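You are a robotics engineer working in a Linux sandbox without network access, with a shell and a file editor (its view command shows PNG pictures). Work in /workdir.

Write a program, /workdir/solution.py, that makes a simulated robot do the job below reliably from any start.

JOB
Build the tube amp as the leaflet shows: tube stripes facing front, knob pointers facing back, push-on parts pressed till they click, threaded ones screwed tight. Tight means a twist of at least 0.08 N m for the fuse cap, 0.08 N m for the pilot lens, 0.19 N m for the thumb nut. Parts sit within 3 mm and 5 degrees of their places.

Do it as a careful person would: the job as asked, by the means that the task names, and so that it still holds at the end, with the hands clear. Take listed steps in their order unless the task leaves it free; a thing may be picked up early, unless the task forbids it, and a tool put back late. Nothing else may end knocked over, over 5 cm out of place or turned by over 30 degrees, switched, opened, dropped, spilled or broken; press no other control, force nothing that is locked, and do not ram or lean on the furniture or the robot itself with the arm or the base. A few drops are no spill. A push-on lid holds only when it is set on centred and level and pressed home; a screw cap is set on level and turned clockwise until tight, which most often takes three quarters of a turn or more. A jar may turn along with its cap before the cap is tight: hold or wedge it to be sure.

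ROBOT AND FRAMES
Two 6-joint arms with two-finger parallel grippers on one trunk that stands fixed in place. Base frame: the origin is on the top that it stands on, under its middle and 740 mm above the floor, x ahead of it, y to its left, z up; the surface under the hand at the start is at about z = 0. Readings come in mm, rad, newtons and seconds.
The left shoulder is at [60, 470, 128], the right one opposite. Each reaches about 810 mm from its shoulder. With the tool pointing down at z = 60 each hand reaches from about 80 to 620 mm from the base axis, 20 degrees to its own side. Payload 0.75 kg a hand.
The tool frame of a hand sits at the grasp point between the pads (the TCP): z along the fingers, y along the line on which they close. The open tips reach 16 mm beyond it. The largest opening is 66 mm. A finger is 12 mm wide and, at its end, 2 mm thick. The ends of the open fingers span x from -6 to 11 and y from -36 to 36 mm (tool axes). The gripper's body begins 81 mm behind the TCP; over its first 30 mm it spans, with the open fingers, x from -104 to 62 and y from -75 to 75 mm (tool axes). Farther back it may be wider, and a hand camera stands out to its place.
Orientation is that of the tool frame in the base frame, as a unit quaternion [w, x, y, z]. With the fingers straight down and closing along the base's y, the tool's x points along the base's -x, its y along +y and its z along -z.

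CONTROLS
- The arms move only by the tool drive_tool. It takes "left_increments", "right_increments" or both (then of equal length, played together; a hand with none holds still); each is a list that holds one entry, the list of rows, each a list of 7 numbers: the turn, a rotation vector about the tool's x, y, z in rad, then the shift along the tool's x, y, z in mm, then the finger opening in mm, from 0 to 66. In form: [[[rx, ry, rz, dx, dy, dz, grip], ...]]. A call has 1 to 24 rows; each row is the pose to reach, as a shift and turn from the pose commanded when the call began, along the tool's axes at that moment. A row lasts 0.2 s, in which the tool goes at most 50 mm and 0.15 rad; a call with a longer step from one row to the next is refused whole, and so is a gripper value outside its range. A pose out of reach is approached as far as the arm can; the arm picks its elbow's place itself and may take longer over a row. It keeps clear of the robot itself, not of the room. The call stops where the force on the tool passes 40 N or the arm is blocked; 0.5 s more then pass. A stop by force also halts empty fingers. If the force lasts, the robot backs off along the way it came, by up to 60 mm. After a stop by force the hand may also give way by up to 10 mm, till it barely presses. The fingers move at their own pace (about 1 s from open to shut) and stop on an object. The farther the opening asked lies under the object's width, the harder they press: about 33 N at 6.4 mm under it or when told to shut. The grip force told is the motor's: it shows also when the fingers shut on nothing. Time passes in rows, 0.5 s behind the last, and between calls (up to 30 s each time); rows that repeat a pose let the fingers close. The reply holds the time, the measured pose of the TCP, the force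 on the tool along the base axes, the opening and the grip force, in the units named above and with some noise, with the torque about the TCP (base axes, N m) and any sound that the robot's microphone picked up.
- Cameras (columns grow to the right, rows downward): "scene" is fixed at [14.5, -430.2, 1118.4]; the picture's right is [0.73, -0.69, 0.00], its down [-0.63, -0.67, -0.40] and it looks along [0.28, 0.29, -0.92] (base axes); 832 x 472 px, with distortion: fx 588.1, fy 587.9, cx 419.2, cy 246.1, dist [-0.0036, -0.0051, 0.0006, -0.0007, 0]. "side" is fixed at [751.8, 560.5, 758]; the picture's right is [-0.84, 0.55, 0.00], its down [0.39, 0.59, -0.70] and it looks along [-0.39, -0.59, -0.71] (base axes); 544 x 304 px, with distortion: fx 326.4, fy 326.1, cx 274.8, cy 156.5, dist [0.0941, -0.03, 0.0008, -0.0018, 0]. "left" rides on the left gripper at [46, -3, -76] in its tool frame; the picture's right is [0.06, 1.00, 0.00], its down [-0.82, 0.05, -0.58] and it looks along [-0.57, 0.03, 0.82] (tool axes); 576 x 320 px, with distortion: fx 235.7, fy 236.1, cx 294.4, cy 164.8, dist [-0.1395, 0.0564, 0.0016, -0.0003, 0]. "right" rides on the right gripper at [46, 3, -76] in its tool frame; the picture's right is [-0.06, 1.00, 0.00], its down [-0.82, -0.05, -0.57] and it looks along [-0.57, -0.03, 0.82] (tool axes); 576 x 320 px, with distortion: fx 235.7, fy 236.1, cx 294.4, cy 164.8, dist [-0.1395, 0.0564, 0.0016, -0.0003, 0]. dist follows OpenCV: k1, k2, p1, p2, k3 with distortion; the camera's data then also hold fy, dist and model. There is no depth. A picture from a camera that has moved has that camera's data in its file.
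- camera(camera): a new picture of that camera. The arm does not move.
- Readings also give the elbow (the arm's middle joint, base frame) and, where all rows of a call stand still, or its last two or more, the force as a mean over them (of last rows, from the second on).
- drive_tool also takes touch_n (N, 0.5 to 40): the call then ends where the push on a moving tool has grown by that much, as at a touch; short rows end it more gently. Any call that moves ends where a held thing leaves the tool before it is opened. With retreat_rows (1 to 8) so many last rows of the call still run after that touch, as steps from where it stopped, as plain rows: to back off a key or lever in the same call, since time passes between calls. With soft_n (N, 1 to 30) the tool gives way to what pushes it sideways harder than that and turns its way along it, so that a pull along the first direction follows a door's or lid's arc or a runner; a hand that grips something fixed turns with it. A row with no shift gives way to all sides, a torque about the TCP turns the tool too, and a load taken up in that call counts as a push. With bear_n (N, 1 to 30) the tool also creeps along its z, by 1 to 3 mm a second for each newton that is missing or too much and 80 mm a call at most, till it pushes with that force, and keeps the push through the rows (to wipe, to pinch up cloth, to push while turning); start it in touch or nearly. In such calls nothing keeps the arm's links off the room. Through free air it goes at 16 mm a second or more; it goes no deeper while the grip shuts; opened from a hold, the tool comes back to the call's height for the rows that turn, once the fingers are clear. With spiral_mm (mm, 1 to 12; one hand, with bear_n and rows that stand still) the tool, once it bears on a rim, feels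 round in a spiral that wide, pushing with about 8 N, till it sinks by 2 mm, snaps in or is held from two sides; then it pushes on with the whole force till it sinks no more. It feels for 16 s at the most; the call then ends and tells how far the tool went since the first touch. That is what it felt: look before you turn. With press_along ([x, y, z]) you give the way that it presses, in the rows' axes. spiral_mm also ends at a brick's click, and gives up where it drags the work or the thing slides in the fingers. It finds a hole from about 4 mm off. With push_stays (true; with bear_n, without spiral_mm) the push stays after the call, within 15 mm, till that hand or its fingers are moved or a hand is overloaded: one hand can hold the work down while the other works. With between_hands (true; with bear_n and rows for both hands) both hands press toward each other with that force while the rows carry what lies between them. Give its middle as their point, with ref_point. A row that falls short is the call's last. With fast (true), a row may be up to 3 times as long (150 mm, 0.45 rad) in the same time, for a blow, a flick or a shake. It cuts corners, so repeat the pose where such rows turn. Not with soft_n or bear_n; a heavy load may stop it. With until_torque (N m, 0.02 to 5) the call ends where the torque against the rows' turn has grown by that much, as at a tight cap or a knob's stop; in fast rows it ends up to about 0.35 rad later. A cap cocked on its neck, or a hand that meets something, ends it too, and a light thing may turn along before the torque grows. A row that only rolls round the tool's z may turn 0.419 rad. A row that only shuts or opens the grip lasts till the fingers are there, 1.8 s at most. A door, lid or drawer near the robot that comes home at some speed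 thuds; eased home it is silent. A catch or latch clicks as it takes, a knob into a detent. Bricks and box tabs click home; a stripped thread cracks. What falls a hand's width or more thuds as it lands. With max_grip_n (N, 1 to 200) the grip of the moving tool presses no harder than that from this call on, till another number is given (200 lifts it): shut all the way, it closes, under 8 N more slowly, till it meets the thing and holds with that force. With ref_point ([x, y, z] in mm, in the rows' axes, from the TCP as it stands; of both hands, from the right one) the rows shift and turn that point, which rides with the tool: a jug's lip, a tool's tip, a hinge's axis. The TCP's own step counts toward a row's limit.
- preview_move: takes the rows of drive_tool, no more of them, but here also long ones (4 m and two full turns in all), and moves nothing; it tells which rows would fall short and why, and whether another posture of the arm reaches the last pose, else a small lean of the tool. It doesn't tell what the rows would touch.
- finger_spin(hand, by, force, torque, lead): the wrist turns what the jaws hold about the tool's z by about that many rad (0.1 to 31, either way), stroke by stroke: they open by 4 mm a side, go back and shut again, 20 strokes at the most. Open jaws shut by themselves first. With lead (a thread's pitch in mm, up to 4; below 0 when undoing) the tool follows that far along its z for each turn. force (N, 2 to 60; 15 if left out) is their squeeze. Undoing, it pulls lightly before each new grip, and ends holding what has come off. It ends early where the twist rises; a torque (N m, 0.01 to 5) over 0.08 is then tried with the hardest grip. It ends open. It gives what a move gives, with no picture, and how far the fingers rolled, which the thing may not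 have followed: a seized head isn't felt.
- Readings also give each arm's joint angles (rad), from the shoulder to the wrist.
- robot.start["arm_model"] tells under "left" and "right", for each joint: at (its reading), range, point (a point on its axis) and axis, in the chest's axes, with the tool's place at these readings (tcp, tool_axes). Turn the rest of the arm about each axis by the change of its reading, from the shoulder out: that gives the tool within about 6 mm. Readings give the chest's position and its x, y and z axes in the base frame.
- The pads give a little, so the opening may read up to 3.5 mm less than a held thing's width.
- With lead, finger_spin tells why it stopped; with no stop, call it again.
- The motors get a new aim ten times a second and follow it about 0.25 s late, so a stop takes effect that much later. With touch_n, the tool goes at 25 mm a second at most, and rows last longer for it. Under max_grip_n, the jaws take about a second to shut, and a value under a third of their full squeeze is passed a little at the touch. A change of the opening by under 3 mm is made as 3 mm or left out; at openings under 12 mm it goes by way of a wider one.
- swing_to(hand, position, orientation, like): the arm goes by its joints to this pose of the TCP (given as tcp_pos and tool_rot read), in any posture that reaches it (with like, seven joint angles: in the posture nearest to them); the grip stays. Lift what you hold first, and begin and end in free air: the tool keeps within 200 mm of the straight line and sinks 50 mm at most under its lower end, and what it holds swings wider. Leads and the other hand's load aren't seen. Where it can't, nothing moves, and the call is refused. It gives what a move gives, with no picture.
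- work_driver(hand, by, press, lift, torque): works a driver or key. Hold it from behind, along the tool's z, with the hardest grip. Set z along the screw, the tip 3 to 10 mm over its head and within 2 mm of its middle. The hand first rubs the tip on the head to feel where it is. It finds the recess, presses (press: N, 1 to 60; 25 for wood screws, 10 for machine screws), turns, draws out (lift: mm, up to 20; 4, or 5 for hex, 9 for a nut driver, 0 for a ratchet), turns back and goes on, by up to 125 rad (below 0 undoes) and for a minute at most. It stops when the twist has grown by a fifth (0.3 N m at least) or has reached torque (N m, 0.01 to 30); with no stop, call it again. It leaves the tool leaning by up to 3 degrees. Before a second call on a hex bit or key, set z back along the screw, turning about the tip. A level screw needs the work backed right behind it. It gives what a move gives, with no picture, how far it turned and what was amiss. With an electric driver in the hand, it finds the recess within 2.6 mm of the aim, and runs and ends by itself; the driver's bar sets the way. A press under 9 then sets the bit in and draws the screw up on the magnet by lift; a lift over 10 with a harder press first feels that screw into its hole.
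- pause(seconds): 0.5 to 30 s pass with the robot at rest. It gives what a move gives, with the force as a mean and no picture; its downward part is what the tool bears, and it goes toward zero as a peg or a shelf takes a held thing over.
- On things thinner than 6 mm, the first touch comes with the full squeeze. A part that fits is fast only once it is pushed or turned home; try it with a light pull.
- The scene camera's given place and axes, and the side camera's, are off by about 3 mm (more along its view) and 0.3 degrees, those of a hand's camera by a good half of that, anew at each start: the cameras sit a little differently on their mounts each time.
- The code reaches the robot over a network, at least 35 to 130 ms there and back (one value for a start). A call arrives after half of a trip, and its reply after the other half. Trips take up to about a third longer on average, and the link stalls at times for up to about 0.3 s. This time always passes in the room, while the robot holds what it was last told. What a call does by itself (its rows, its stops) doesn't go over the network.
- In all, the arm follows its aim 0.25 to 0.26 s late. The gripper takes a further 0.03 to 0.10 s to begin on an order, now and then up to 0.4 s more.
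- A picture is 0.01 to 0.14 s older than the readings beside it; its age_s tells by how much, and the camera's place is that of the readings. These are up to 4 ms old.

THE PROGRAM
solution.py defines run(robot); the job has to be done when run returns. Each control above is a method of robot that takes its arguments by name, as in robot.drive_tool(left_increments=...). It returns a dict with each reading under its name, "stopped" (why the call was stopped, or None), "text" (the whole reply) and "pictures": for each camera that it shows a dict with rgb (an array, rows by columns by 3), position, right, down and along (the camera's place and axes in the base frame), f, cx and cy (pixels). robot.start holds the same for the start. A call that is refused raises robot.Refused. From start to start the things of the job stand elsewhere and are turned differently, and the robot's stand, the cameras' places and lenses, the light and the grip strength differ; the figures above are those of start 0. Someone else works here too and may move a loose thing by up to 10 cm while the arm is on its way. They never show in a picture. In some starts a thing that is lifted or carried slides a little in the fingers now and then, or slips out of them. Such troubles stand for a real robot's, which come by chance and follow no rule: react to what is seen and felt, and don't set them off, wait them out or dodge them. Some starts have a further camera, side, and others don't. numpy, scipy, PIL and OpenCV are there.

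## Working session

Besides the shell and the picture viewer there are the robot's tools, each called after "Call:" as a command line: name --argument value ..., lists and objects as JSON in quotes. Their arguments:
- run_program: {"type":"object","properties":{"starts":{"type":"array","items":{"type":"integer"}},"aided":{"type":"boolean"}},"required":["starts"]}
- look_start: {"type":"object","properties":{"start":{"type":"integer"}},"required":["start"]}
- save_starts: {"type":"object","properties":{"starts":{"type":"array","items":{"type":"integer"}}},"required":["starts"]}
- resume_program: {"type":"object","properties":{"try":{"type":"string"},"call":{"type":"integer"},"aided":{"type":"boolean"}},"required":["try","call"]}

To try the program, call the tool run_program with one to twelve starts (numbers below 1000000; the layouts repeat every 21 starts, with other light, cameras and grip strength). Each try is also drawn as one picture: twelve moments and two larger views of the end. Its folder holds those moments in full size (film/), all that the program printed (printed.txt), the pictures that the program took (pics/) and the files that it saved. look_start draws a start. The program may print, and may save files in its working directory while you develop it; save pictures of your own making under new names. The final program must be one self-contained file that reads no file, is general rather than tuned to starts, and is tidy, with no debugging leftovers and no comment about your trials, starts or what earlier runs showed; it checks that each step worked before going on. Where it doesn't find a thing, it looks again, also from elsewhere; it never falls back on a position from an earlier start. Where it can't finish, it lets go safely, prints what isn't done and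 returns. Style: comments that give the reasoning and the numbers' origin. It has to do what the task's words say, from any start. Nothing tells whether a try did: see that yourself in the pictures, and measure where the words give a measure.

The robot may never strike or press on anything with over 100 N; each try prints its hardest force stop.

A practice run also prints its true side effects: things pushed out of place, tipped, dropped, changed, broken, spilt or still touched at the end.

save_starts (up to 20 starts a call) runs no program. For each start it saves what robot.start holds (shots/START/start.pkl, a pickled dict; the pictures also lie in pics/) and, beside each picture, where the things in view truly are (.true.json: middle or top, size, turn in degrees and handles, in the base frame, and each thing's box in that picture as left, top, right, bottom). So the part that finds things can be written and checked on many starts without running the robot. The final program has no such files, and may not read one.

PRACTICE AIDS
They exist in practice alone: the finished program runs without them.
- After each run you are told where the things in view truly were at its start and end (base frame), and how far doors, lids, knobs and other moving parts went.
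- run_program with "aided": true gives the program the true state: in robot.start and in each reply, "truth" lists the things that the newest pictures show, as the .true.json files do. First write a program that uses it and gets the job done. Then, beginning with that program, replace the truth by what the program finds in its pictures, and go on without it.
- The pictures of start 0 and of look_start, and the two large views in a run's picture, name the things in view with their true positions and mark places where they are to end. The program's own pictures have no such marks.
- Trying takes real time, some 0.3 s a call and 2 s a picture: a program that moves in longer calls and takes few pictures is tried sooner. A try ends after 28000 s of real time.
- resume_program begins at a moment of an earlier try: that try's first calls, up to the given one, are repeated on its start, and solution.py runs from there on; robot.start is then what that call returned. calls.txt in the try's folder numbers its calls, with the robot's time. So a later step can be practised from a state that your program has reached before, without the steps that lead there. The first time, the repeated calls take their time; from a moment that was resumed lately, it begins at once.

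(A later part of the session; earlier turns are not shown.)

```bash
cd /workdir && cat src/e_things.py
```

```text
# ------------------------------------------------------------------------------------------------
# Things: finding them in pictures and keeping track of them
# ------------------------------------------------------------------------------------------------

MODEL_ERROR = spread(0.3, 0.15)  # edges are never quite where a model has them
SIZE_ERROR = 0.015  # blur makes dark things look smaller and light ones larger, and so misleads on their distance
FAINT_MARK, CLEAR_MARK = 0.35, 0.6  # seen from in front a mark scores 0.65 to 0.8; seen from the side it scores less and misleads


def grid(xs, ys, step):
    """Rows and columns of points on the table."""
    return np.stack(np.meshgrid(np.arange(xs[0], xs[1] + 1e-6, step), np.arange(ys[0], ys[1] + 1e-6, step), [0.0]), -1)[:, :, 0]


class Thing:
    """Something rigid, with its pose and the covariance of that pose's twist."""

    def __init__(self, shape, body, frame=None, doubt=None):
        self.shape, self.body, self.frame, self.doubt = shape, body, frame, doubt

    def solids(self):
        return [] if self.frame is None else [solid.moved(self.frame) for solid in self.body]

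    def refine(self, view, solids, view_doubt=None):
        """A Kalman update from one picture. Gives the share of the thing's marks that were hit, or None if it isn't in view."""
        lever = carried(place_of(self.frame) - view.eye)
        outer = lever @ (view.doubt if view_doubt is None else view_doubt) @ lever.T + MODEL_ERROR
        sight = np.r_[0, 0, 0, place_of(self.frame) - view.eye]
        outer += np.outer(sight, sight) * SIZE_ERROR ** 2
        prior = 2 * (self.doubt + outer)
        found = fit(view, self.shape, self.frame, prior, solids)
        if found is not None and found.share >= 0.5:
            twist, noise = found.alone(self.frame, prior)
            gain = self.doubt @ inv(self.doubt + noise + outer)
            self.frame, self.doubt = nudged(self.frame, gain @ twist), (np.eye(6) - gain) @ self.doubt
        return found and found.share


class Stand(Thing):
    """The chassis, a board or the leaflet: it stands flat on the table and may slide when it is pushed."""

    def covers(self, points):
        """Whether these points lie over or under its body."""
        return self.solids()[0].distance(points * [1, 1, 0] + BOARD_TOP / 2 * Z) < 0

    def search(self, views, xs, ys, yaws=(0, 360)):
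        """Tries every place and turn within these bounds, then the best ones more finely."""
        def best(places, yaws, blur):
            results = []
            for yaw in yaws:
                scores = evidence(views, self.shape, pose(places) @ turn(Z, yaw), np.ones((len(views), len(places))), blur)
                results.append((scores.max(), yaw, places[scores.argmax()]))
            return sorted(results, key=lambda result: -result[0])

        rough, near = best(grid(xs, ys, 8).reshape(-1, 3), rad(np.arange(*yaws, 4)), 2.0), grid((-8, 8), (-8, 8), 2).reshape(-1, 3)
        score, yaw, place = max((best(place + near, yaw + rad(np.arange(-3, 3.1)), 1.0)[0] for _, yaw, place in rough[:8]),
                                key=lambda result: result[0])
        self.frame, self.doubt = pose(place) @ turn(Z, yaw), spread((0.02, 0.02, 1.5), (6, 6, 0.1))
        return score


@dataclass(eq=False)
class Kind:
    name: str
    count: int
    board: int  # on which of the two it is laid out
    core: float  # the height of a point deep in the part ...
    paint: str  # ... that shows this paint from every side
    sections: tuple  # its bulk as cylinders: z from, z to, radius
    rests: tuple  # the angles of its axis from the vertical at which it can lie
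    grips: tuple  # where along it the fingers may take it
    width: float  # between the fingers
    clutter: float = 0.96  # the most that rings, shadows and glints score as this part in close pictures
    twin: str = ""  # what it may be taken for from afar

    def __post_init__(self):
        self.shape = SHAPES[self.name]
        self.round = isinstance(self.shape, Turned)
        self.body = [cylinder(0, 0, (low, high), radius) for low, high, radius in self.sections] if self.round else [GUARD_BODY]
        self.height = self.sections[-1][1]
        self.marked = self.round and self.shape.mark is not None
        self.size = max(self.core, self.height - self.core, self.sections[-1][2])
        # Spheres that fill it: rows of x, y, z and radius.
        if self.round:
            rows = []
            for low, high, radius in self.sections:
                small = min(radius, (high - low) / 2)
                around = np.unique((ring(0, 0, 0, radius - small, count=8)[:, :2]).round(3), axis=0)
                rows += [(*at, z, small) for z in np.linspace(low + small, high - small, int((high - low - 1) / small)) for at in around]
            self.spheres = np.array(rows)
        else:
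            self.spheres = np.array([(x, y, 4, 4) for x in np.linspace(-114, 114, 20) for y in (-19, 0, 19)])
        # The tool's poses on it, by grip and by spin about its axis. A grip is a place on the part, a lean of the
        # hand about the line on which the fingers close, and a depth between the fingers.
        places = [h * Z for h in self.grips] if self.round else [(x, 0, 4) for x in self.grips]
        ways = list(itertools.product(places, range(-150, 151, 15)))
        if self.round and self.height < 40:  # where a small part stands on its head, the tips must stay off the table
            ways += itertools.product([(self.height - 11) * Z], range(135, 226, 15))
        grips = np.array([pose(place) @ turn(Y, rad(lean)) @ HAND_DOWN @ shift(-PAD, 0, -depth) for place, lean in ways for depth in (5, 10)])
        self.opening, self.spins = self.width + 10, 36 if self.round else 2
        hand = hand_spheres(self.opening)
        grips = grips[clearance(self.body, apply(grips, hand[:, :3]), hand[:, 3]) > 2.5]
        self.grasps = self.spun(np.arange(self.spins)) @ grips[:, None]

    def spun(self, steps):
        return turn(Z, steps * 2 * np.pi / self.spins)

    def fits_among(self, solids, frames, slack):
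        """Whether a part in these poses is clear of the solids."""
        return clearance(solids, apply(frames, self.spheres[:, :3]), self.spheres[:, 3]) > -slack

    def rest_height(self, pitch):
        """How high the core is when the part rests on a flat top at this angle."""
        return max((self.core - z) * np.cos(pitch) + radius * np.sin(pitch) for low, high, radius in self.sections for z in (low, high))


# In the order of the search: what is told apart most easily comes first and then stands in the way of mistakes.
ANY_WAY = (0, 60, 90, 120, 150, 180)
KINDS = {kind.name: kind for kind in (
    Kind("shield", 3, 0, 31, "red", ((0, 62, 14.8),), (0, 90, 180), (50, 40, 30), 28.6),
    Kind("capacitor", 2, 0, 38, "blue", ((0, 76, 14),), (0, 90, 180), (64, 52, 38), 28),
    Kind("thumb nut", 2, 1, 9, "brass", ((0, 4, 7), (4, 14, 12.8)), (0, 90, 180), (9, 11), 25.6),
    Kind("guard", 1, 1, 8, "grey", ((0, 8, 118),), (0,), (-50, -25, 0, 25, 50), 46),
    Kind("rectifier", 1, 0, 56, "dark", ((0, 14, 9), (14, 34, 16), (34, 85, 14.4)), (0, 90), (62, 52, 44), 28.8),
    Kind("power tube", 2, 0, 60, "dark", ((0, 14, 9), (14, 34, 16), (34, 93, 14.4)), (0, 90), (70, 58, 44), 28.8),
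    Kind("small tube", 3, 0, 46, "grey", ((0, 7, 6), (7, 55, 10.5)), (0, 90), (38, 30), 21),
    Kind("knob", 3, 1, 11, "grey", ((0, 18, 11.5),), (0, 95, 180), (9, 12), 21.4, clutter=1.2),
    Kind("pilot lens", 1, 1, 15, "green", ((0, 7, 6), (7, 18, 11.7), (18, 24.6, 5)), ANY_WAY, (12.5,), 23.4, 0.88, "fuse cap"),
    Kind("fuse cap", 1, 1, 28, "grey", ((0, 21.3, 3), (21.3, 35, 12.1)), ANY_WAY[1:], (28,), 24.2, twin="pilot lens"),
)}


class Part(Thing):
    def __init__(self, kind, frame):
        super().__init__(kind.shape, kind.body, frame, spread(4, 2))
        self.kind = kind
        self.sure = False  # whether close pictures have shown that it is of this kind ...
        self.checked = False  # ... and, since the last trouble, where it is
        self.hold = None  # its pose in the tool's frame while it is held
        self.seat = None  # where it has been set in on the chassis
        self.way_back = None  # the move that puts it where it was taken from

    @property
    def core(self):
        return place_of(self.frame) + self.kind.core * axis_of(self.frame)

    @property
    def oriented(self):
        """Whether its turn about its axis is known, as far as that matters."""
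        return not self.kind.marked or isinstance(self.shape, Marked)

    @property
    def load(self):
        """Its spheres in the axes of the tool that holds it."""
        return np.c_[apply(self.hold, self.kind.spheres[:, :3]), self.kind.spheres[:, 3]]

    def taken_for(self, kind):
        """A part of another kind in its place."""
        return Part(kind, self.frame @ shift(z=self.kind.core - kind.core))

    def straighten(self):
        """What stands or lies nearly straight does so exactly: the table tells that better than the pictures."""
        axis = axis_of(self.frame)
        for rest in (Z, -Z, unit(axis * [1, 1, 0])):
            if angle_between(axis, rest) < rad(4):
                self.frame = aligned(self.frame @ shift(z=self.kind.core), rest) @ shift(z=-self.kind.core)

    def move(self, frame):
        turned = np.kron(np.eye(2), frame[:3, :3] @ self.frame[:3, :3].T)
        self.frame, self.doubt = frame, turned @ self.doubt @ turned.T

    def loosen(self, degrees, mm, frame=None):
        """Allows for a turn and a shift that no picture has shown yet: about the core, or along the axes of a frame."""
        frame = pose(self.core) if frame is None else frame
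        lever = carried(place_of(self.frame - frame)) @ np.kron(np.eye(2), frame[:3, :3])
        self.doubt = self.doubt + lever @ spread(degrees, mm) @ lever.T

    def find_mark(self, views, solids):
        """Turns the pose about the part's axis till the stripe or pointer meets the pictures'. Gives how well it does, up to 1."""
        shape = self.kind.shape
        frames = self.frame @ turn(Z, rad(np.arange(0, 360, 2)))
        total, count = 0, 0.3
        for view in views:
            uv, across = view.normals(shape.mark, inv(frames) @ view.frame)
            seen = shape.facing_mark(apply(inv(frames), [view.eye])[:, 0]) > 0.3
            seen &= view.sees(apply(frames, shape.mark[:, :3]), solids).all(1)
            # Both of its edges must be there, for one alone may be a highlight's.
            total += seen * view.agreement(view.slopes(0.8), uv, across, shape.mark[:, 6]).reshape(len(frames), 2, -1).mean(2).min(1)
            count += seen
        best = np.argmax(total / count)
        if (total / count)[best] > FAINT_MARK:
            self.frame, self.shape = frames[best], Marked(shape)
            self.doubt[:3, :3] += np.outer(axis_of(self.frame), axis_of(self.frame)) * rad(3) ** 2
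        return (total / count)[best]

    def match(self, views, solids):
        """Fits the part and its mark to close views. Gives the share of its edges that are hit, and how clearly the mark shows."""
        self.shape = self.kind.shape
        share = np.median([self.refine(view, solids) or 0 for view in views])
        mark = self.find_mark(views, solids) if self.kind.marked else 1
        if isinstance(self.shape, Marked):
            for view in views:
                self.refine(view, solids)
        return share, mark


@dataclass(eq=False)
class Seat:
    """Where a part is to go: a socket of the chassis, a ring of a board, or just a place on the table."""
    kind: Kind
    stand: Stand
    spot: np.ndarray  # the part's pose in the stand's frame once it is home
    rims: tuple = ()  # how high above home it is where it has to get past an edge, from the top down
    play: float = 0.0  # how high it stays till it is pressed or screwed home
    torque: float = 0.0  # in N m, if it is screwed in
    part: Part = None
    fast: bool = False

    @property
    def depth(self):
        return max(self.rims, default=0)

    @property
    def filled(self):
        return self.part is not None and self.part.seat is self

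    @property
    def frame(self):
        return self.spot if self.stand is None else self.stand.frame @ self.spot

    def holds(self, frames):
        """Whether a part in these poses stands in it, if only loosely."""
        x, y, z = np.moveaxis(place_of(inv(self.frame) @ frames), -1, 0)
        return (np.hypot(x, y) < 6) & (z > -6) & (z < self.depth + 4) & (axis_of(frames)[..., 2] > 0.85)


def chassis_seats(chassis):
    """The leaflet's steps 2 to 9, in its order. Heights are those of the part's lower end: at home, and at each edge that it must get past."""
    rows = [("fuse cap", [FUSE_AT], 57.7, [FUSE_TOP], 4, 0.08),
            ("pilot lens", [LENS_AT], 59, [LENS_TOP], 4, 0.08),
            ("knob", KNOBS_AT, 59, [SHAFT_TOP], 1, 0),
            ("small tube", SMALL_AT, 58.5, [SMALL_TOP], 1, 0),
            ("shield", SMALL_AT, 56, [110, SMALL_TOP], 2, 0),
            ("capacitor", CLAMPS_AT, 56, [CLAMP_TOP], 1, 0),
            ("power tube", OCTALS_AT[:2], 57, [OCTAL_TOP], 1, 0),
            ("rectifier", OCTALS_AT[2:], 57, [OCTAL_TOP], 1, 0),
            ("guard", [(0, 0)], POST_TOP, [STUD_TOP], 0, 0),
            ("thumb nut", POSTS_AT, 168, [STUD_TOP], 4, 0.19)]
    return [Seat(KINDS[name], chassis, shift(*at, home), tuple(np.subtract(rims, home)), play, torque)
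            for name, places, home, rims, play, torque in rows for at in places]


def evidence(views, shape, frames, weights, blur):
    """The likeness over all views. A view counts by its weight; what few views show counts less."""
    total, count = np.zeros(len(frames)), np.full(len(frames), 0.3)
    for view, weight in zip(views, weights):
        some = weight > 0
        if some.any():
            score, share = likeness(view, shape, frames[some], blur)
            total[some] += weight[some] * share * score
            count[some] += weight[some] * share
    return total / count


def view_weights(views, points, solids):
    """How much each view tells about each point: nothing if it is hidden or far, and less from beyond 300 mm."""
    big, weights = [solid for solid in solids if solid.half.min() > 12], []
    for view in views:
        weight = np.minimum(300 / norm(points - view.eye, axis=-1), 1) ** 2
        weight[weight < 0.45] = 0
        weight[weight > 0] *= view.sees(points[weight > 0], big)
        weights.append(weight)
    return np.array(weights)


def promising(kind, views, cores, weights):
    """How promising each place for a core is: all views should show its paint there, among edges of every direction."""
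    total = 0
    for view, weight in zip(views, weights):
        slopes, scale = view.slopes(1.3).astype(np.float32), min(0.5 * kind.size, 12) * view.focal[0] / 300
        xx, xy, yy = (cv2.GaussianBlur(slopes[..., i] * slopes[..., j], (0, 0), scale) for i, j in ((0, 0), (0, 1), (1, 1)))
        corner = np.sqrt(np.maximum(xx + yy - (kind.size < 30) * np.hypot(xx - yy, 2 * xy), 0))  # a long part's edges are parallel
        painted = cv2.GaussianBlur((view.paints >> PAINTS.index(kind.paint) & 1).astype(np.float32), (0, 0), 2)
        total = total + weight * view.lookup(corner * (0.15 + painted ** 2), view.project(cores))
    return total / (weights.sum(0) + 0.5)


def seek(kind, views, places, weights, solids, sockets, guesses, random):
    """Seeks parts of a kind that rest on a grid of places or near one of the guessed poses. They are clear of the solids,
    or stand in one of the sockets. The weights are those of view_weights for the places. Gives scores and poses, the best first."""
    to_origin = shift(z=-kind.core)
    heights = np.array([kind.rest_height(pitch) for pitch in rad(kind.rests)])
    starts = [(frame @ inv(to_origin), view_weights(views, apply(frame, [kind.core * Z]), solids)[:, 0]) for frame in guesses]
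    for pitch, height, promise in zip(rad(kind.rests), heights, promising(kind, views, places + heights[:, None, None, None] * Z, weights[:, None])):
        cores = places + height * Z
        promise[promise > 0] *= clearance(solids, cores[promise > 0][:, None], 0) > 3
        promise *= promise >= 0.6 * cv2.dilate(promise, np.ones((9, 9)))  # so that one bold thing can't take all tries
        best = np.unravel_index(np.argsort(-promise, None)[:min(int(6000 / kind.size), np.count_nonzero(promise))], promise.shape)
        turns = 1 if kind.round and np.sin(pitch) < 0.01 else int(kind.size)
        frames = (pose(cores[best][:, None]) @ turn(Z, np.arange(turns) * 2 * np.pi / turns) @ turn(Y, pitch)).reshape(-1, 4, 4)
        tried = np.repeat(weights[:, best[0], best[1]], turns, 1)
        scores = evidence(views, kind.shape, frames @ to_origin, tried, 2.0)
        left = kind.fits_among(solids, frames @ to_origin, 6 if kind.round else 30)
        for _ in range(4 + 3 * kind.count):
            if left.any():
                i = np.flatnonzero(left)[scores[left].argmax()]
                starts.append((frames[i], tried[:, i]))
                left &= (norm(place_of(frames) - place_of(frames[i]), axis=1) > 12) | (axis_of(frames) @ axis_of(frames[i]) < 0)
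    if not starts:
        return []

    # Each start climbs by random steps that get smaller.
    frames, weights = (np.array(column) for column in zip(*starts))
    for step, blur in ((2.0, 2.0), (2.0, 2.0), (1.5, 2.0), (1.5, 1.3), (1.0, 1.3), (0.7, 1.0), (0.4, 1.0)):
        twists = random.normal(0, step * np.r_[np.array([0.7, 0.7, 1]) / kind.size, 1, 1, 0.7], (len(frames), 40, 6))
        # Along its length a long part looks much the same, the guard even from stripe to stripe.
        twists[:, 20:, 3:] += frames[:, None, :3, 2 * kind.round] * random.normal(0, step * kind.size / 12, (len(frames), 20, 1))
        twists[:, 0] = 0
        tried = nudged(frames[:, None], twists)
        scores = evidence(views, kind.shape, tried.reshape(-1, 4, 4) @ to_origin, np.repeat(weights.T, 40, 1), blur).reshape(-1, 40)
        scores -= ~np.any([kind.fits_among(solids, tried @ to_origin, 4)] + [seat.holds(tried @ to_origin) for seat in sockets], 0)
        frames, scores = tried[np.arange(len(frames)), scores.argmax(1)], scores.max(1)
    return [(scores[i], frames[i] @ to_origin) for i in np.argsort(-scores)]
```

```bash
cd /workdir && cat src/f_cell.py
```

```text
# ------------------------------------------------------------------------------------------------
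# The work cell: what stands where, and ways through it
# ------------------------------------------------------------------------------------------------

TABLE = box((-150, 900), (-900, 900), (-100, 0))
# The stretch of table that the arms can work on.
FIELD_X, FIELD_Y = (80, 580), (-580, 505)
HALVES = ((10, FIELD_Y[1]), (FIELD_Y[0], -10))  # the left arm's share of it and the right arm's
TALLEST = 110  # no loose part is higher: a tube in its ring reaches 103


def rod(start, end, radius):
    middle = aligned(pose(np.add(start, end) / 2), np.subtract(end, start))
    return Solid(middle, np.array([radius, radius, norm(np.subtract(end, start)) / 2]), True)


class Cell:
    def __init__(self, robot):
        self.robot, self.ear = robot, Ear()
        self.arms = [Arm(robot, side, self.ear) for side in ("left", "right")]
        self.random = np.random.default_rng(1)
        # The trunk is a pole that rises from the origin and leans back by 0.3; each arm stands on a foot under its shoulder.
        # All are taken as wide as the robot itself keeps its arms off them.
        self.furniture = [TABLE, cylinder(0, 0, (0, 90), 55), rod((0, 0, 0), (-240, 0, 800), 52)]
        self.furniture += [cylinder(*arm.shoulder[:2], zs, radius) for arm in self.arms for zs, radius in (((0, 90), 120), ((0, 130), 92))]
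        self.chassis = Stand(CHASSIS, [CHASSIS_BODY, *CHASSIS_FITTINGS])
        self.boards = [Stand(TUBE_BOARD, [BOARD_BODY, *TUBE_BOARD_FITTINGS]), Stand(KNOB_BOARD, [BOARD_BODY, *KNOB_BOARD_FITTINGS])]
        self.leaflet = Stand(LEAFLET, [LEAFLET_BODY])
        self.seats, self.parts = chassis_seats(self.chassis), []
        self.unseen = [box(FIELD_X, FIELD_Y, (0, STUD_TOP)), box((480, 700), (-660, -170), (0, 300))]  # may hold things not yet found
        self.last_seen = {}  # by kind, where a missing part last was
        self.mistakes = []  # kind and place of what looked like a part only from afar

    def things(self, but=()):
        """The solids of all that stands on the table."""
        return [solid for thing in [self.chassis, *self.boards, self.leaflet, *self.parts] if thing not in but for solid in thing.solids()]

    def loose_solids(self, but=()):
        return [solid for part in self.parts if not part.seat and part not in but for solid in part.solids()]

    def solids(self, arm, but=()):
        """All that this arm must keep clear of."""
        other = self.other(arm)
        joints = [place_of(frame) for frame in joint_frames(other.shoulder, other.joints)]
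        links = [rod(joints[1], joints[2], 50), rod(joints[2], joints[4], 50), box((-105, 65), (-78, 78), (-230, TIP)).moved(other.tool)]
        return self.furniture + links + self.things([*but, arm.part])

    def gaps(self, arm, joints, opening, solids, load=None):
        """The least gap between the solids and the arm, its hand and its load (spheres in tool axes)."""
        spheres = hand_spheres(opening) if load is None else np.vstack([hand_spheres(opening), load])
        links, radii = arm_spheres(arm.shoulder, joints)
        return np.minimum(clearance(solids, apply(arm.tool_at(joints), spheres[:, :3]), spheres[:, 3]),
                          clearance(solids, links[..., 4:, :], radii[4:]))

    def route(self, arm, goal):
        """Joint angles, a row apart, on a free way to the goal. Ways grow from both ends, first upward and then
        at random, till two of them can be joined."""
        ends, solids = np.array([arm.joints, goal]), self.solids(arm)
        opening, load = (arm.width, arm.part.load) if arm.part else (max(arm.opening, arm.width), None)
        outline = BODY_SPHERES[:, :3] if load is None else np.vstack([BODY_SPHERES, load])[:, :3]
        end_gaps = [(group, self.gaps(arm, ends, opening, group, load)) for group in (solids, self.unseen)]

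        def leg(start, end):
            """Steps that move no part of the hand by much more than 12 mm."""
            points = apply(arm.tool_at(np.linspace(start, end, 13)), np.vstack([outline, TIP * Z]))
            return np.linspace(start, end, int(norm(np.diff(points, axis=0), axis=-1).max()) + 2)[1:]

        def free(start, end, boldness):
            """The hand strays some 10 mm from a fast path; near the ends it may be as close to things as it is there."""
            path = leg(start, end)
            allowance = 0.2 * (1 - boldness) * norm(place_of(arm.tool_at(path))[:, None] - place_of(arm.tool_at(ends)), axis=-1) - 1.5
            return all(np.all(self.gaps(arm, path, opening, group, load) >= np.minimum((gaps + allowance).min(1), 20 - 10 * boldness))
                       for group, gaps in end_gaps)

        def raised(joints, height):
            """The tool that much higher, or if that is out of reach, the wrist drawn in with its angles kept."""
            out = arm.joints_for(shift(z=height) @ arm.tool_at(joints))
            if joint_slack(out) > 0 and np.abs(out - joints).max() < 0.8:
                return out
            return np.clip(joints + height / 400 * np.array([0, -1, 0, 0, np.cos(joints[3]), 0]), JOINT_LOW, JOINT_HIGH)

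        def stops():
            trees = [[[end]] for end in ends]
            if free(*ends, 0):
                return ends
            for n in range(400):
                tree, others, boldness = trees[n % 2], trees[1 - n % 2], min(n / 150, 1)
                if n < 8:
                    way, stop = tree[-1], raised(tree[-1][-1], 45)
                else:
                    way = tree[self.random.integers(len(tree))]
                    stop = raised(way[-1], self.random.uniform(0, 80)) + self.random.normal(0, self.random.uniform(0.02, 0.4), 6)
                if joint_slack(stop) >= 0 and free(way[-1], stop, boldness):
                    tree.append(way + [stop])
                    for other in sorted(others, key=lambda other: norm(other[-1] - stop))[:4]:
                        if free(stop, other[-1], boldness):
                            return (tree[-1] + other[::-1])[::1 - 2 * (n % 2)]
            raise Trouble(f"no free way for the {arm.side} arm")

        way = stops()
        path = np.vstack([leg(start, end) for start, end in zip(way, way[1:])])
        # Three steps make a row in the open, one near things.
        row = np.cumsum(1 / np.clip(self.gaps(arm, path, opening, solids, load) // 8, 1, 3) + 1e-6).astype(int)
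        return path[np.r_[np.diff(row, prepend=0)[:-1] > 0, True]]

    def travel(self, arm, joints):
        stopped = arm.follow(self.route(arm, joints), rest=1)
        if stopped:
            raise Trouble(f"the {arm.side} arm was stopped on its way: {stopped}")

    def other(self, arm):
        return self.arms[1 - self.arms.index(arm)]

    def park(self, arm):
        """Beside its own foot an arm is out of the other's way and out of the scene camera's view of the table."""
        joints = arm.joints_for(shift(200, np.sign(arm.shoulder[1]) * 560, 300) @ HAND_DOWN)
        if np.abs(joints - arm.joints).max() > 0.15:
            self.travel(arm, joints)

    def viewpoints(self, arm, targets, distances, tilts, count=150):
        """Free postures that aim the hand's camera at one of the targets, from a distance and at an angle from
        straight above within these bounds. Gives their joint angles and camera poses."""
        n, random = 8000, self.random
        about = turn(Z, random.uniform(0, 2 * np.pi, n))
        cameras = about @ turn(Y, rad(random.uniform(*tilts, n))) @ turn(Z, random.uniform(0, 2 * np.pi, n)) @ HAND_DOWN
        aim = cameras[:, :3, :3] @ unit(np.array([0, -0.25, 1]))  # the fingers cover part of the picture's lower half
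        cameras[:, :3, 3] = random.choice(np.reshape(targets, (-1, 3)), n) - aim * random.uniform(*distances, (n, 1))
        joints = arm.joints_for(cameras @ inv(arm.mount))
        keep = np.flatnonzero(joint_slack(joints) > 0.03)[:3 * count]
        if len(keep):
            keep = keep[self.gaps(arm, joints[keep], arm.opening, self.solids(arm) + self.unseen) >= 18][:count]
        return joints[keep], cameras[keep]

    def look_from_best(self, arm, joints, merits):
        """Takes a picture from the posture of the highest merit, less a little for the way there."""
        for i in np.argsort(0.1 * np.abs(joints - arm.joints).max(1) - merits)[:8]:
            try:
                self.travel(arm, joints[i])
                return self.look(arm)
            except Trouble:
                continue
        raise Trouble(f"the {arm.side} arm finds no place to look from")

    def look(self, arm):
        """A picture by the hand's camera. Where it shows the chassis, that tells the arm's errors and
        how far the chassis has slid: a Kalman update of both."""
        view, chassis = arm.picture(), self.chassis
        if arm.part:
            arm.part.move(arm.tool @ arm.part.hold)

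        def seen_through_errors():
            """The twist of the chassis that the picture would show for each error and each slide."""
            lever = carried(place_of(chassis.frame) - place_of(arm.tool @ arm.mount))
            return np.hstack([-lever @ arm.error_slopes(), np.eye(6)]), lever

        slopes, lever = seen_through_errors()
        doubt, unmodelled = block_diag(arm.doubt, chassis.doubt), lever @ VIEW_ERROR @ lever.T
        prior = slopes @ doubt @ slopes.T + unmodelled
        found = fit(view, CHASSIS, chassis.frame, 2 * prior, self.things()[1:])
        # Right fits hit 60 to 90 percent of the marks, wrong ones under 40.
        view.tracked = found is not None and found.hits >= 40 and found.share >= 0.5
        if view.tracked:
            seen, noise = found.alone(chassis.frame, 2 * prior)
            noise += unmodelled + spread((0.25, 0.25, 0.05), 0.15)  # a model error, as for all things
            seen, errors, frame, change = inv(view.frame) @ nudged(chassis.frame, seen), arm.errors, chassis.frame, np.zeros(24)
            for _ in range(2):
                slopes, _ = seen_through_errors()
                gain = doubt @ slopes.T @ inv(slopes @ doubt @ slopes.T + noise)
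                change = gain @ (twist_between(chassis.frame, arm.tool @ arm.mount @ seen) + slopes @ change)
                arm.errors, chassis.frame = errors + change[:18], nudged(frame, change[18:])
            doubt = (np.eye(24) - gain @ slopes) @ doubt
            arm.doubt, chassis.doubt = doubt[:18, :18], doubt[18:, 18:]
            arm.locate(view)
            for part in self.parts:
                if part is arm.part:
                    part.move(arm.tool @ part.hold)
                elif part.seat:
                    part.move(chassis.frame @ inv(frame) @ part.frame)
        return view

    def slid(self):
        """Allows for the chassis having slid a little under a push."""
        self.chassis.doubt = self.chassis.doubt + spread((0, 0, 0.15), (0.4, 0.4, 0))

    def calibrate(self, arm):
        """Looks at the chassis from the postures that tell most about the arm's errors. Gives the views."""
        targets = apply(self.chassis.frame, grid((-120, 120), (-70, 40), 10).reshape(-1, 3) + PLATE * Z)
        joints, _ = self.viewpoints(arm, targets, (170, 300), (0, 50))
        views = []
        while sum(view.tracked for view in views) < 7:  # after seven the next view is foreseen within 0.5 mm
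            if len(views) > 14:
                raise Trouble(f"the {arm.side} camera does not make out the chassis")
            news = [np.linalg.slogdet(np.eye(6) + inv(4 * VIEW_ERROR) @ slopes @ arm.doubt @ slopes.T)[1]
                    for slopes in map(arm.error_slopes, joints)]
            views.append(self.look_from_best(arm, joints, 0.4 * np.array(news)))
            joints = joints[np.abs(joints - arm.joints).max(1) > 0.15]
        return views

    def survey(self, arm, xs, ys, times=3):
        """Takes pictures till the table within these bounds has been seen so many times from near, as far as the arm can."""
        def sighted(camera):
            """Marks the points that lie in the picture's upper part or between the fingers."""
            x, y, z = np.moveaxis((points - camera[..., None, :3, 3]) @ camera[..., :3, :3], -1, 0)
            steep = camera[..., None, 2, 3] > 0.62 * np.sqrt(x * x + y * y + z * z)
            return steep & (z < 380) & (y > -0.62 * z) & (np.abs(x) < 1.1 * z) & ((y < -0.12 * z) | (y < 0.6 * z) & (np.abs(x) < 0.25 * z))

        points = self.places(xs, ys)[::5, ::5].reshape(-1, 3)
        points = points[clearance(self.obstacles(self.parts), points[:, None] + 10 * Z, 0) > 0]
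        joints, cameras = self.viewpoints(arm, points, (210, 310), (0, 35), 300)
        sights, views = sighted(cameras), []
        wanted = times * sights.any(0).astype(float)
        while len(views) < 5 * times and len(joints) and (wanted > 0).mean() > 0.04:
            merits = (sights * wanted ** 2).sum(1)
            views.append(self.look_from_best(arm, joints, 3 * merits / merits.max()))
            wanted = np.maximum(wanted - sighted(views[-1].frame), 0)
            fresh = norm(place_of(cameras) - views[-1].eye, axis=1) > 70
            joints, cameras, sights = joints[fresh], cameras[fresh], sights[fresh]
        return views

    def scene_views(self):
        for arm in self.arms:
            self.park(arm)
        return [View(self.ear.listen(self.robot.camera(camera="scene"))["pictures"]["scene"], "scene")]

    def get_to_know(self):
        """Finds chassis and boards in the scene camera's picture, learns the arms' errors and finds the parts."""
        scene = self.scene_views()
        self.chassis.search(scene, (180, 480), (-200, 120))
        self.chassis.doubt = np.zeros((6, 6))  # it defines the world till it is touched
        self.boards[0].search(scene, (240, 440), (140, 360))
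        self.boards[1].search(scene, (240, 440), (-480, -280))
        self.unseen[0] = box(FIELD_X, FIELD_Y, (0, TALLEST))
        views = []
        for arm, ys in zip(self.arms, HALVES):
            fresh = self.calibrate(arm) + self.survey(arm, FIELD_X, ys)
            self.park(arm)
            for view in fresh:
                arm.locate(view)
            views += fresh
        self.leaflet.search([view for view in views if view.eye[1] < -150], (460, 580), (-480, -340), (-16, 17))
        self.find_parts(KINDS.values(), views, FIELD_X, FIELD_Y)
        self.unseen = []
        lens = KINDS["pilot lens"]  # if it hides its dome, the fuse cap may have been taken for it
        if not all(self.inspect(part) for part in list(self.parts) if part.kind is lens):
            self.look_for(lens)

    def follow_stands(self):
        """Finds out by the scene camera whether someone has moved the chassis or a board, with all that is on it."""
        scene = self.scene_views()
        for stand in (self.chassis, *self.boards):
            (x, y, _), yaw, moved = place_of(stand.frame), np.degrees(yaw_of(stand.frame)), Stand(stand.shape, stand.body)
            stayed = moved.search(scene, (x - 4, x + 4), (y - 4, y + 4), (yaw, yaw + 1))
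            if moved.search(scene, (x - 112, x + 112), (y - 112, y + 112), (yaw - 40, yaw + 41)) > 1.3 * stayed:
                for part in self.parts:
                    if stand.covers(part.core):
                        part.move(moved.frame @ inv(stand.frame) @ part.frame)
                stand.frame, stand.doubt = moved.frame, moved.doubt

    def missing(self, kind):
        return kind.count - sum(part.kind is kind for part in self.parts)

    def look_for(self, kind):
        """Surveys the table till no part of this kind is missing: first round the place where one was last seen."""
        areas, place = [(FIELD_X, FIELD_Y)], self.last_seen.pop(kind, None)
        if place is not None:  # it may have been moved by 100 mm, or have rolled
            areas.insert(0, (np.clip(place[0] + [-130, 130], *FIELD_X), np.clip(place[1] + [-130, 130], *FIELD_Y)))
        for xs, ys in areas:
            if not self.missing(kind):
                return
            views, known = [], self.unseen
            self.unseen = known + [box(xs, ys, (0, TALLEST))]
            try:
                for arm, half in zip(self.arms, HALVES):
                    if np.ptp(np.clip(ys, *half)) > 10:
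                        self.park(self.other(arm))
                        views += self.survey(arm, xs, np.clip(ys, *half))
            finally:
                self.unseen = known
            for _ in range(2 if xs is not FIELD_X else 4):
                for part in self.find_parts([kind], views, xs, ys) if self.missing(kind) else ():
                    self.inspect(part)

    def floors(self, points):
        """The places under these points on which something may rest."""
        places = points * [1.0, 1, 0]
        for stand in (*self.boards, self.chassis):
            places[stand.covers(places), 2] = 2 * stand.body[0].half[2]
        return places

    def places(self, xs, ys):
        return self.floors(grid(xs, ys, 4))

    def rings(self, kind):
        """The seats in which the boards hold parts of this kind."""
        tubes, knobs = self.boards
        rings = {"small tube": (tubes, SMALL_RINGS, 10.5, 6), "power tube": (tubes, BIG_RINGS, 10, 14), "rectifier": (tubes, BIG_RINGS, 10, 14),
                 "fuse cap": (knobs, [FUSE_RING], 8.7, 21), "pilot lens": (knobs, [LENS_RING], 9, 7), "guard": (knobs, [(0, -60)], 20, 0)}
        board, places, height, depth = rings.get(kind.name, (None, [], 0, 0))
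        return [Seat(kind, board, shift(*at, height), (depth,) * (depth > 0), 2) for at in places]

    def sockets(self, kind):
        """All seats in which a loose part of this kind may stand."""
        return self.rings(kind) + [seat for seat in self.seats if seat.kind is kind and not seat.fast]

    def obstacles(self, but=()):
        """The solids in which no part can be: all but the tops that it may rest on."""
        fittings = [solid for board in self.boards for solid in board.solids()[1:]]
        return self.furniture[1:] + fittings + self.things([*but, *self.boards])

    def find_parts(self, kinds, views, xs, ys):
        """Adds the parts of these kinds that are missing from the list, as far as the views show them within the bounds. Gives them."""
        for stand in (*self.boards, self.leaflet):
            for view in views:
                if norm(view.eye - place_of(stand.frame)) < 450:
                    stand.refine(view, self.things([stand]))
        places, known = self.places(xs, ys), len(self.parts)
        weights = view_weights(views, places + 15 * Z, self.things())

        def plausibility(kind, frame):
            """Parts are laid out on their board, and what has proved a mistake is tried again only for want of anything better."""
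            core = apply(frame, [kind.core * Z])[0]
            astray = self.boards[kind.board].solids()[0].distance(core) > 130
            return 0.75 ** astray * 0.6 ** sum(kind is mistaken and norm(place - core) < 15 for mistaken, place in self.mistakes)

        for kind in filter(self.missing, kinds):
            homes = [seat for seat in self.sockets(kind) if seat.part or seat not in self.seats]
            found = seek(kind, views, places, weights, self.furniture + self.things(), homes, [seat.frame for seat in homes], self.random)
            for score, frame in sorted(((score * plausibility(kind, frame), frame) for score, frame in found), key=lambda find: -find[0]):
                if self.missing(kind) and score > 0.25 and kind.fits_among(self.loose_solids(), frame, 5):
                    self.parts.append(Part(kind, frame))
        return self.parts[known:]

    def look_closely(self, arm, part, earlier):
        """A picture of the part from near, from another side than the earlier ones and so that its ends and mark show."""
        joints, cameras = self.viewpoints(arm, part.core, (125, 190), (0, 66))
        eyes, others = place_of(cameras), [solid for solid in self.things([part]) if solid.half.min() > 5]

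        def shown(points, cameras):
            hidden = [np.any([solid.hides(points, eye, 3) for solid in others], 0) for eye in place_of(cameras)]
            return arm.would_show(cameras, points) & ~np.array(hidden, bool).reshape(len(cameras), len(points))

        def mark_shown(cameras):
            """For each camera and each spin of the part: how squarely the mark would show, from 0 to 1."""
            frames = part.frame @ turn(Z, rad(np.arange(0, 360, 15)))
            middles = apply(frames, [part.kind.shape.mark[:, :3].mean(0)])[:, 0]
            square = np.clip(3 * part.kind.shape.facing_mark(apply(inv(frames), place_of(cameras))).T - 1.1, 0, 1)
            return square * shown(middles, cameras) * (middles[:, 2] > part.core[2] - 45)

        sights = unit(eyes - part.core)
        apart = np.min([angle_between(sights, view.eye - part.core) for view in earlier] + [np.full(len(eyes), rad(55))], 0)
        slant = np.abs(np.sin(2 * angle_between(sights, axis_of(part.frame))))
        whole = shown(apply(part.frame, np.r_[part.kind.spheres[:, :3], [part.kind.core * Z]]), cameras).mean(1)
        merits = 2 * apart + slant + 4 * whole - norm(eyes - part.core, axis=1) / 150
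        if isinstance(part.shape, Marked):
            merits += 5 * mark_shown(cameras)[:, 0]
        elif part.kind.marked:
            searched = mark_shown(np.reshape([view.frame for view in earlier], (-1, 4, 4))).max(0, initial=0)
            merits += 10 * np.maximum(mark_shown(cameras) - searched, 0).mean(1)
        return self.look_from_best(arm, joints, merits)

    def nearest_arm(self, point):
        return min(self.arms, key=lambda arm: norm(point - arm.shoulder))

    def examine(self, part, views):
        """Finds the part's pose in close views. Gives its likeness plus the share of its edges that are hit, by how much
        it beats every quite different pose, and how clearly its mark shows."""
        kind, others = part.kind, self.things([part])
        places = self.places(*(part.core[:2, None] + [-8, 8]))
        # A loose neighbour that seems to be in its way may itself be wrongly placed.
        solids = [TABLE] + self.things([other for other in self.parts if not kind.fits_among(other.solids(), part.frame, 3)])
        found = seek(kind, views, places, view_weights(views, places + 15 * Z, others), solids, self.sockets(kind), [part.frame], self.random)
        score, frame = found[0]
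        rival = max([other for other, way in found if axis_of(way) @ axis_of(frame) < 0.5], default=0)
        part.frame, part.doubt = frame, spread(4, 2)
        share, mark = part.match(views, others)
        return score + share, score - rival, mark

    def inspect(self, part):
        """Takes close pictures till the part's pose is beyond doubt. Says whether it is there, and else drops it from the list."""
        arm = self.nearest_arm(part.core)
        self.park(self.other(arm))
        views = [self.look_closely(arm, part, [])]
        while len(views) < (7 if part.kind.marked else 5):
            views.append(self.look_closely(arm, part, views))
            score, lead, mark = self.examine(part, views)
            clear = lead > 0.05 and mark > CLEAR_MARK + 0.05 or len(views) > 3 and mark > CLEAR_MARK
            if clear and score > part.kind.clutter + 0.15 or len(views) > 2 and score < 0.8:
                break
        if mark < CLEAR_MARK:
            part.shape = part.kind.shape
        if score < part.kind.clutter:
            self.mistakes.append((part.kind, part.core))
        if self.is_twin(part, views, score):
            return False
        if score < part.kind.clutter:
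            self.unseen += part.solids() if score > 0.85 else []  # something may be there all the same
            self.lose(part)
            return False
        part.straighten()
        part.sure = part.checked = True
        return True

    def read_mark(self, part):
        """Takes close pictures of a seated part till its mark shows. Gives how far that is turned from its place, or None."""
        arm, views = self.nearest_arm(apply(part.seat.frame, [(0, -150, 100)])[0]), []  # a stripe shows only from the front
        self.park(self.other(arm))
        while len(views) < 4:
            views.append(self.look_closely(arm, part, views))
            expected, part.frame, part.doubt = part.frame, part.seat.frame, spread(0.7, 0.7)
            if part.match(views, self.things([part]))[1] > CLEAR_MARK and len(views) > 1:
                return yaw_of(inv(part.seat.frame) @ part.frame)
            if not part.oriented:
                part.frame, part.shape = expected, Marked(part.kind.shape)
        return None

    def is_twin(self, part, views, score):
        """Whether the close views show the part's twin rather than itself. If so, the two change names in the list."""
        kind = KINDS.get(part.kind.twin)
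        listed = [other for other in self.parts if other.kind is kind]
        if not kind or part.sure or any(other.sure for other in listed):
            return False
        twin, rest = part.taken_for(kind), [other for other in self.parts if other not in (part, *listed)]
        self.parts[self.parts.index(part)] = twin
        twin.sure = self.examine(twin, views)[0] > max(score, kind.clutter)
        self.parts = rest + ([twin] + [other.taken_for(part.kind) for other in listed] if twin.sure else [part] + listed)
        return twin.sure

    def lose(self, part):
        self.parts.remove(part)
        self.last_seen[part.kind], part.seat = part.core, None
```

```bash
cd /workdir && cat src/a_geometry.py src/b_body.py; cat go.sh build.py ed.py sm.sh tr.sh
```

```text
"""Builds the tube amp of the leaflet with two arms.

Units are mm, rad, N and s. A pose is a 4 x 4 matrix; "world" is the base frame as the cameras see it.
"""
import itertools
from dataclasses import dataclass, field

import cv2
import numpy as np
from scipy.linalg import block_diag
from scipy.spatial.transform import Rotation

# ------------------------------------------------------------------------------------------------
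# Geometry
# ------------------------------------------------------------------------------------------------

X, Y, Z = np.eye(3)
rad = np.radians
norm = np.linalg.norm
inv = np.linalg.inv


class Trouble(Exception):
    """A step did not work; its caller may try it again in another way."""


def unit(v):
    return v / np.maximum(norm(v, axis=-1, keepdims=True), 1e-12)


def angle_between(a, b):
    return np.arccos(np.clip((unit(a) * unit(b)).sum(-1), -1, 1))


def wrap(angle):
    return (angle + np.pi) % (2 * np.pi) - np.pi


def pose(position=(0, 0, 0), rotation=np.eye(3)):
    """One pose, or a stack of them."""
    position = np.asarray(position, float)
    out = np.zeros(np.broadcast_shapes(position.shape[:-1], rotation.shape[:-2]) + (4, 4))
    out[..., :3, :3], out[..., :3, 3], out[..., 3, 3] = rotation, position, 1
    return out


def shift(x=0.0, y=0.0, z=0.0):
    return pose(np.stack(np.broadcast_arrays(x, y, z), -1))


def rotation(vector):
    vector = np.asarray(vector, float)
    return Rotation.from_rotvec(vector.reshape(-1, 3)).as_matrix().reshape(vector.shape[:-1] + (3, 3))


def rotation_vector(matrix):
    return Rotation.from_matrix(matrix.reshape(-1, 3, 3)).as_rotvec().reshape(matrix.shape[:-2] + (3,))


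def turn(axis, angle):
    return pose(rotation=rotation(np.multiply.outer(angle, axis)))


def apply(frame, points):
    return np.asarray(points, float) @ np.swapaxes(frame[..., :3, :3], -1, -2) + frame[..., None, :3, 3]


def place_of(frame):
    return frame[..., :3, 3]


def axis_of(frame):
    return frame[..., :3, 2]


def yaw_of(frame):
    return np.arctan2(frame[..., 1, 0], frame[..., 0, 0])


def nudged(frame, twist):
    """The frame turned about its own origin and shifted, by (turn, shift) along the outer axes."""
    twist = np.asarray(twist, float)
    return pose(place_of(frame) + twist[..., 3:], rotation(twist[..., :3]) @ frame[..., :3, :3])


def twist_between(start, end):
    """The (turn, shift) for which nudged(start, ...) is end."""
    turned = rotation_vector(end[..., :3, :3] @ np.swapaxes(start[..., :3, :3], -1, -2))
    return np.concatenate([turned, place_of(end) - place_of(start)], -1)


def aligned(frame, direction):
    """The frame with its z turned onto the direction by the shortest way."""
    about = np.cross(axis_of(frame), direction)
    return nudged(frame, np.r_[unit(about) * angle_between(axis_of(frame), direction), 0, 0, 0])


def skew(v):
    return np.array([[0, -v[2], v[1]], [v[2], 0, -v[0]], [-v[1], v[0], 0]])


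def carried(offset):
    """Maps a twist at one point of a rigid body to the twist at a point that far from it."""
    out = np.eye(6)
    out[3:, :3] = -skew(offset)
    return out


def spread(degrees, mm):
    """A twist's covariance from the standard deviations of its turn and shift."""
    return np.diag(np.r_[rad(np.broadcast_to(degrees, 3)), np.broadcast_to(mm, 3)] ** 2)


@dataclass(eq=False)
class Solid:
    """A box, or a cylinder along its z, centred on its frame."""
    frame: np.ndarray
    half: np.ndarray
    round: bool = False

    def moved(self, frame):
        return Solid(frame @ self.frame, self.half, self.round)

    def local(self, points):
        return (points - place_of(self.frame)) @ self.frame[:3, :3]

    def distance(self, points):
        """Signed distance of the points from the surface."""
        p = np.abs(self.local(points))
        if self.round:
            over = np.stack([np.hypot(p[..., 0], p[..., 1]), p[..., 2]], -1) - self.half[1:]
        else:
            over = p - self.half
        return norm(np.maximum(over, 0), axis=-1) + np.minimum(over.max(-1), 0)

    def hides(self, points, eye, grow=0.0):
        """Whether the line of sight from the eye passes through the solid before it reaches each point."""
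        start, half = self.local(eye), self.half + grow
        ray = self.local(points) - start + 1e-9
        ends = np.stack([(-half - start) / ray, (half - start) / ray])
        enter, leave = ends.min(0).max(-1), ends.max(0).min(-1)
        if self.round:
            a, b = (ray[..., :2] ** 2).sum(-1), ray[..., :2] @ start[:2]
            root = np.sqrt(np.maximum(b * b - a * (start[:2] @ start[:2] - half[0] ** 2), 0))
            enter, leave = np.maximum(enter, (-b - root) / a), np.minimum(leave, (-b + root) / a)
        return (enter < leave) & (leave > 0) & ((1 - enter) * norm(ray, axis=-1) > 1.5 + 3 * max(grow, 0))


def box(xs, ys, zs):
    spans = np.array([xs, ys, zs], float)
    return Solid(pose(spans.mean(1)), np.abs(spans[:, 1] - spans[:, 0]) / 2)


def cylinder(x, y, zs, radius):
    return Solid(shift(x, y, np.mean(zs)), np.array([radius, radius, abs(zs[1] - zs[0]) / 2]), True)


def clearance(solids, centres, radii):
    """The least gap between the solids and each set of spheres (centres: ... x n x 3)."""
    radii = np.broadcast_to(radii, centres.shape[-2])
    sets = centres.reshape(-1, len(radii), 3)
    gaps = np.full(len(sets), 25.0)  # larger gaps all count the same
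    low, high = (sets - radii[:, None]).min(1), (sets + radii[:, None]).max(1)
    for solid in solids:
        reach = np.abs(solid.frame[:3, :3]) @ solid.half
        near = np.maximum(low - place_of(solid.frame) - reach, place_of(solid.frame) - reach - high).max(1) < np.maximum(gaps, 0)
        if near.any():
            gaps[near] = np.minimum(gaps[near], (solid.distance(sets[near]) - radii).min(1))
    return gaps.reshape(centres.shape[:-2])


# ------------------------------------------------------------------------------------------------
# The arms' and hands' shape
# ------------------------------------------------------------------------------------------------

# Link lengths as in robot.start["arm_model"], taken at zero angles: the upper arm has a crank.
UPPER_ARM, CRANK, FOREARM, WRIST_TO_TCP = np.hypot(59.55, 300), np.arctan2(59.55, 300), 300.0, 199.8
JOINT_AXES = (Z, Y, Y, Z, Y, Z)
JOINT_LINKS = ((0, 0, 0), (0, 0, 0), (59.55, 0, 300), (0, 0, 200), (0, 0, 100), (0, 0, WRIST_TO_TCP))
# Inside the true ranges by about 0.12 rad, and away from the stretched elbow and the straight wrist.
JOINT_LOW = np.array([-2.0, -1.2, 0.45, -2.9, 0.22, -2.92])
JOINT_HIGH = np.array([2.0, 1.10, 2.9, 2.9, 2.08, 2.92])
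HAND_DOWN = turn(Y, np.pi)
FULL_OPENING = 66.0
TIP, PAD = 16.0, 2.5  # the finger tips reach this far beyond the TCP, and their middle lies at this x

# A finger's sections from tip to root, measured in pictures of one hand taken by the other:
# z, x from, x to, and the inner and outer face counted from the tip's inner face.
FINGER = np.array([[16, -4, 8, 0, 2], [0, -8, 13, 1, 8], [-14, -12, 17, 2.5, 14], [-34, -20, 22, 4, 22],
                   [-55, -29, 32, 6, 27], [-78, -24, 26, 6, 27]], float)


def joint_frames(shoulder, joints):
    """The frame after each joint; the last one is the tool's."""
    frames, frame = [], pose(shoulder)
    for i, (axis, link) in enumerate(zip(JOINT_AXES, JOINT_LINKS)):
        frame = frame @ pose(link) @ turn(axis, joints[..., i])
        frames.append(frame)
    return frames


def jacobian(shoulder, joints):
    """The tool's twist for a small turn of each joint."""
    frames = joint_frames(shoulder, joints)
    axes = np.array([frame[:3, :3] @ axis for frame, axis in zip(frames, JOINT_AXES)])
    levers = place_of(frames[-1]) - np.array([place_of(frame) for frame in frames])
    return np.hstack([axes, np.cross(axes, levers)]).T


def solve_joints(shoulder, tool):
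    """Joint angles for the tool's poses with the elbow up and the wrist bent down; nan where out of reach."""
    x, y, z = np.moveaxis(place_of(tool) - WRIST_TO_TCP * axis_of(tool) - shoulder, -1, 0)
    out, far = np.hypot(x, y), np.sqrt(x * x + y * y + z * z)
    with np.errstate(invalid="ignore"):
        lift = np.arctan2(out, z) - CRANK - np.arccos((UPPER_ARM ** 2 + far ** 2 - FOREARM ** 2) / (2 * UPPER_ARM * far))
        elbow = np.pi + CRANK - np.arccos((UPPER_ARM ** 2 + FOREARM ** 2 - far ** 2) / (2 * UPPER_ARM * FOREARM))
    waist = np.arctan2(y, x)
    m = turn(Y, -np.nan_to_num(lift + elbow)) @ turn(Z, -waist) @ tool
    return np.stack([waist, lift, elbow, np.arctan2(m[..., 1, 2], m[..., 0, 2]),
                     np.arccos(np.clip(m[..., 2, 2], -1, 1)), np.arctan2(m[..., 2, 1], -m[..., 2, 0])], -1)


def joint_slack(joints):
    """How far the tightest joint is inside its working range; below zero if it is outside.
    The wrist also keeps 50 mm off the waist's axis, over which the arm would whirl round."""
    out = UPPER_ARM * np.sin(joints[..., 1] + CRANK) + FOREARM * np.sin(joints[..., 1] + joints[..., 2])
    return np.nan_to_num(np.minimum(np.minimum(joints - JOINT_LOW, JOINT_HIGH - joints).min(-1), (out - 50) / 200), nan=-1.0)


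def finger_spheres():
    """One finger, filled with spheres: rows of x, y from the inner face, z and radius."""
    rows = []
    for z in (15, 12, 8, 3, -3, -11, -21, -33, -47, -64):
        x0, x1, inner, outer = (np.interp(z, FINGER[::-1, 0], FINGER[::-1, i]) for i in range(1, 5))
        radius = (outer - inner) / 2
        count = int(np.clip(np.ceil((x1 - x0) / (2 * radius)), 3, 4))
        rows += [(x, inner + radius, z, radius) for x in np.linspace(x0 + radius, x1 - radius, count)]
    return np.array(rows)


FINGER_SPHERES = finger_spheres()
# Rail, hand camera, camera bracket opposite it and wrist, within the task's bounds of the gripper's body.
BODY_SPHERES = np.array([(x, y, -95, 19) for x in (-22, 11) for y in np.linspace(-60, 60, 7)]
                        + [(32, 0, -86, 12), (49, 0, -85, 15), (-50, 0, -116, 18), (-66, 0, -116, 20)]
                        + [(x, y, z, 17) for x, z in ((-88, -102), (-80, -124)) for y in (-9, 9)]
                        + [(0, 0, z, 37) for z in (-125, -150, -175, -200)], float)


def hand_spheres(opening):
    """The hand as spheres in tool axes: rows of x, y, z and radius."""
    finger = FINGER_SPHERES + [0, opening / 2, 0, 0]
    return np.vstack([finger, finger * [1, -1, 1, 1], BODY_SPHERES])


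def arm_spheres(shoulder, joints):
    """Centres and radii of spheres that cover the forearm and the upper arm."""
    frames = joint_frames(shoulder, joints)
    root, elbow, wrist = (place_of(frames[i])[..., None, :] for i in (1, 2, 4))
    along = np.linspace(0, 1, 8)[:, None]
    return np.concatenate([root + along * (elbow - root), elbow + along * (wrist - elbow)], -2), np.full(16, 42.0)

#!/bin/bash
# go.sh "RESUME" "TODO" [extra]
printf "\nRESUME=$1\nTODO=$2\n" > x/cfg.py; python3 build.py x/dev.py x/cfg.py x/r.py $3
import sys,glob,re
def core():
    return ''.join(open(f).read() for f in sorted(glob.glob('/workdir/src/*.py')))
if __name__=='__main__':
    s=core()
    open('/workdir/core.py','w').write(s)
    for extra in sys.argv[1:]: s+='\n'+open(extra).read()
    open('/workdir/solution.py','w').write(s.rstrip()+'\n')
    compile(s,'solution.py','exec'); print(len(s.splitlines()),'lines')
import os;os.chdir('/workdir')
def sub(f,a,b,n=1):
    s=open(f).read();assert s.count(a)>=1,(f,a);open(f,'w').write(s.replace(a,b) if n==0 else s.replace(a,b,n))
def between(f,a,b,new):
    s=open(f).read();i=s.index(a);j=s.index(b,i) if b else len(s);open(f,'w').write(s[:i]+new+s[j:])
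#!/bin/bash
# sm.sh run pattern [width]
grep -E "$2" runs/$1/trace.txt | sed 's/ \+/ /g; s/\[ /[/g; s/stopped in row/STOP/; s/(right hand)//; s/(left hand)//; s/(the readings are from after the stop)//; s/{.bear_n[^}]*}//; s/the \(left\|right\) tool went since the first touch/went/; s/{.until_torque.: /{/; s/{.max_grip_n.: /{g/' | cut -c1-${3:-170}
#!/bin/bash
# tr.sh run from to  : trace lines between calls
awk -v a=$2 -v b=$3 '{n=substr($1,2)+0; if(n>=a&&n<=b)print}' runs/$1/trace.txt | sed 's/ \+/ /g; s/\[ /[/g; s/stopped in row/STOP/; s/(right hand)//; s/(left hand)//; s/(the readings are from after the stop)//' | cut -c1-${4:-190}
```

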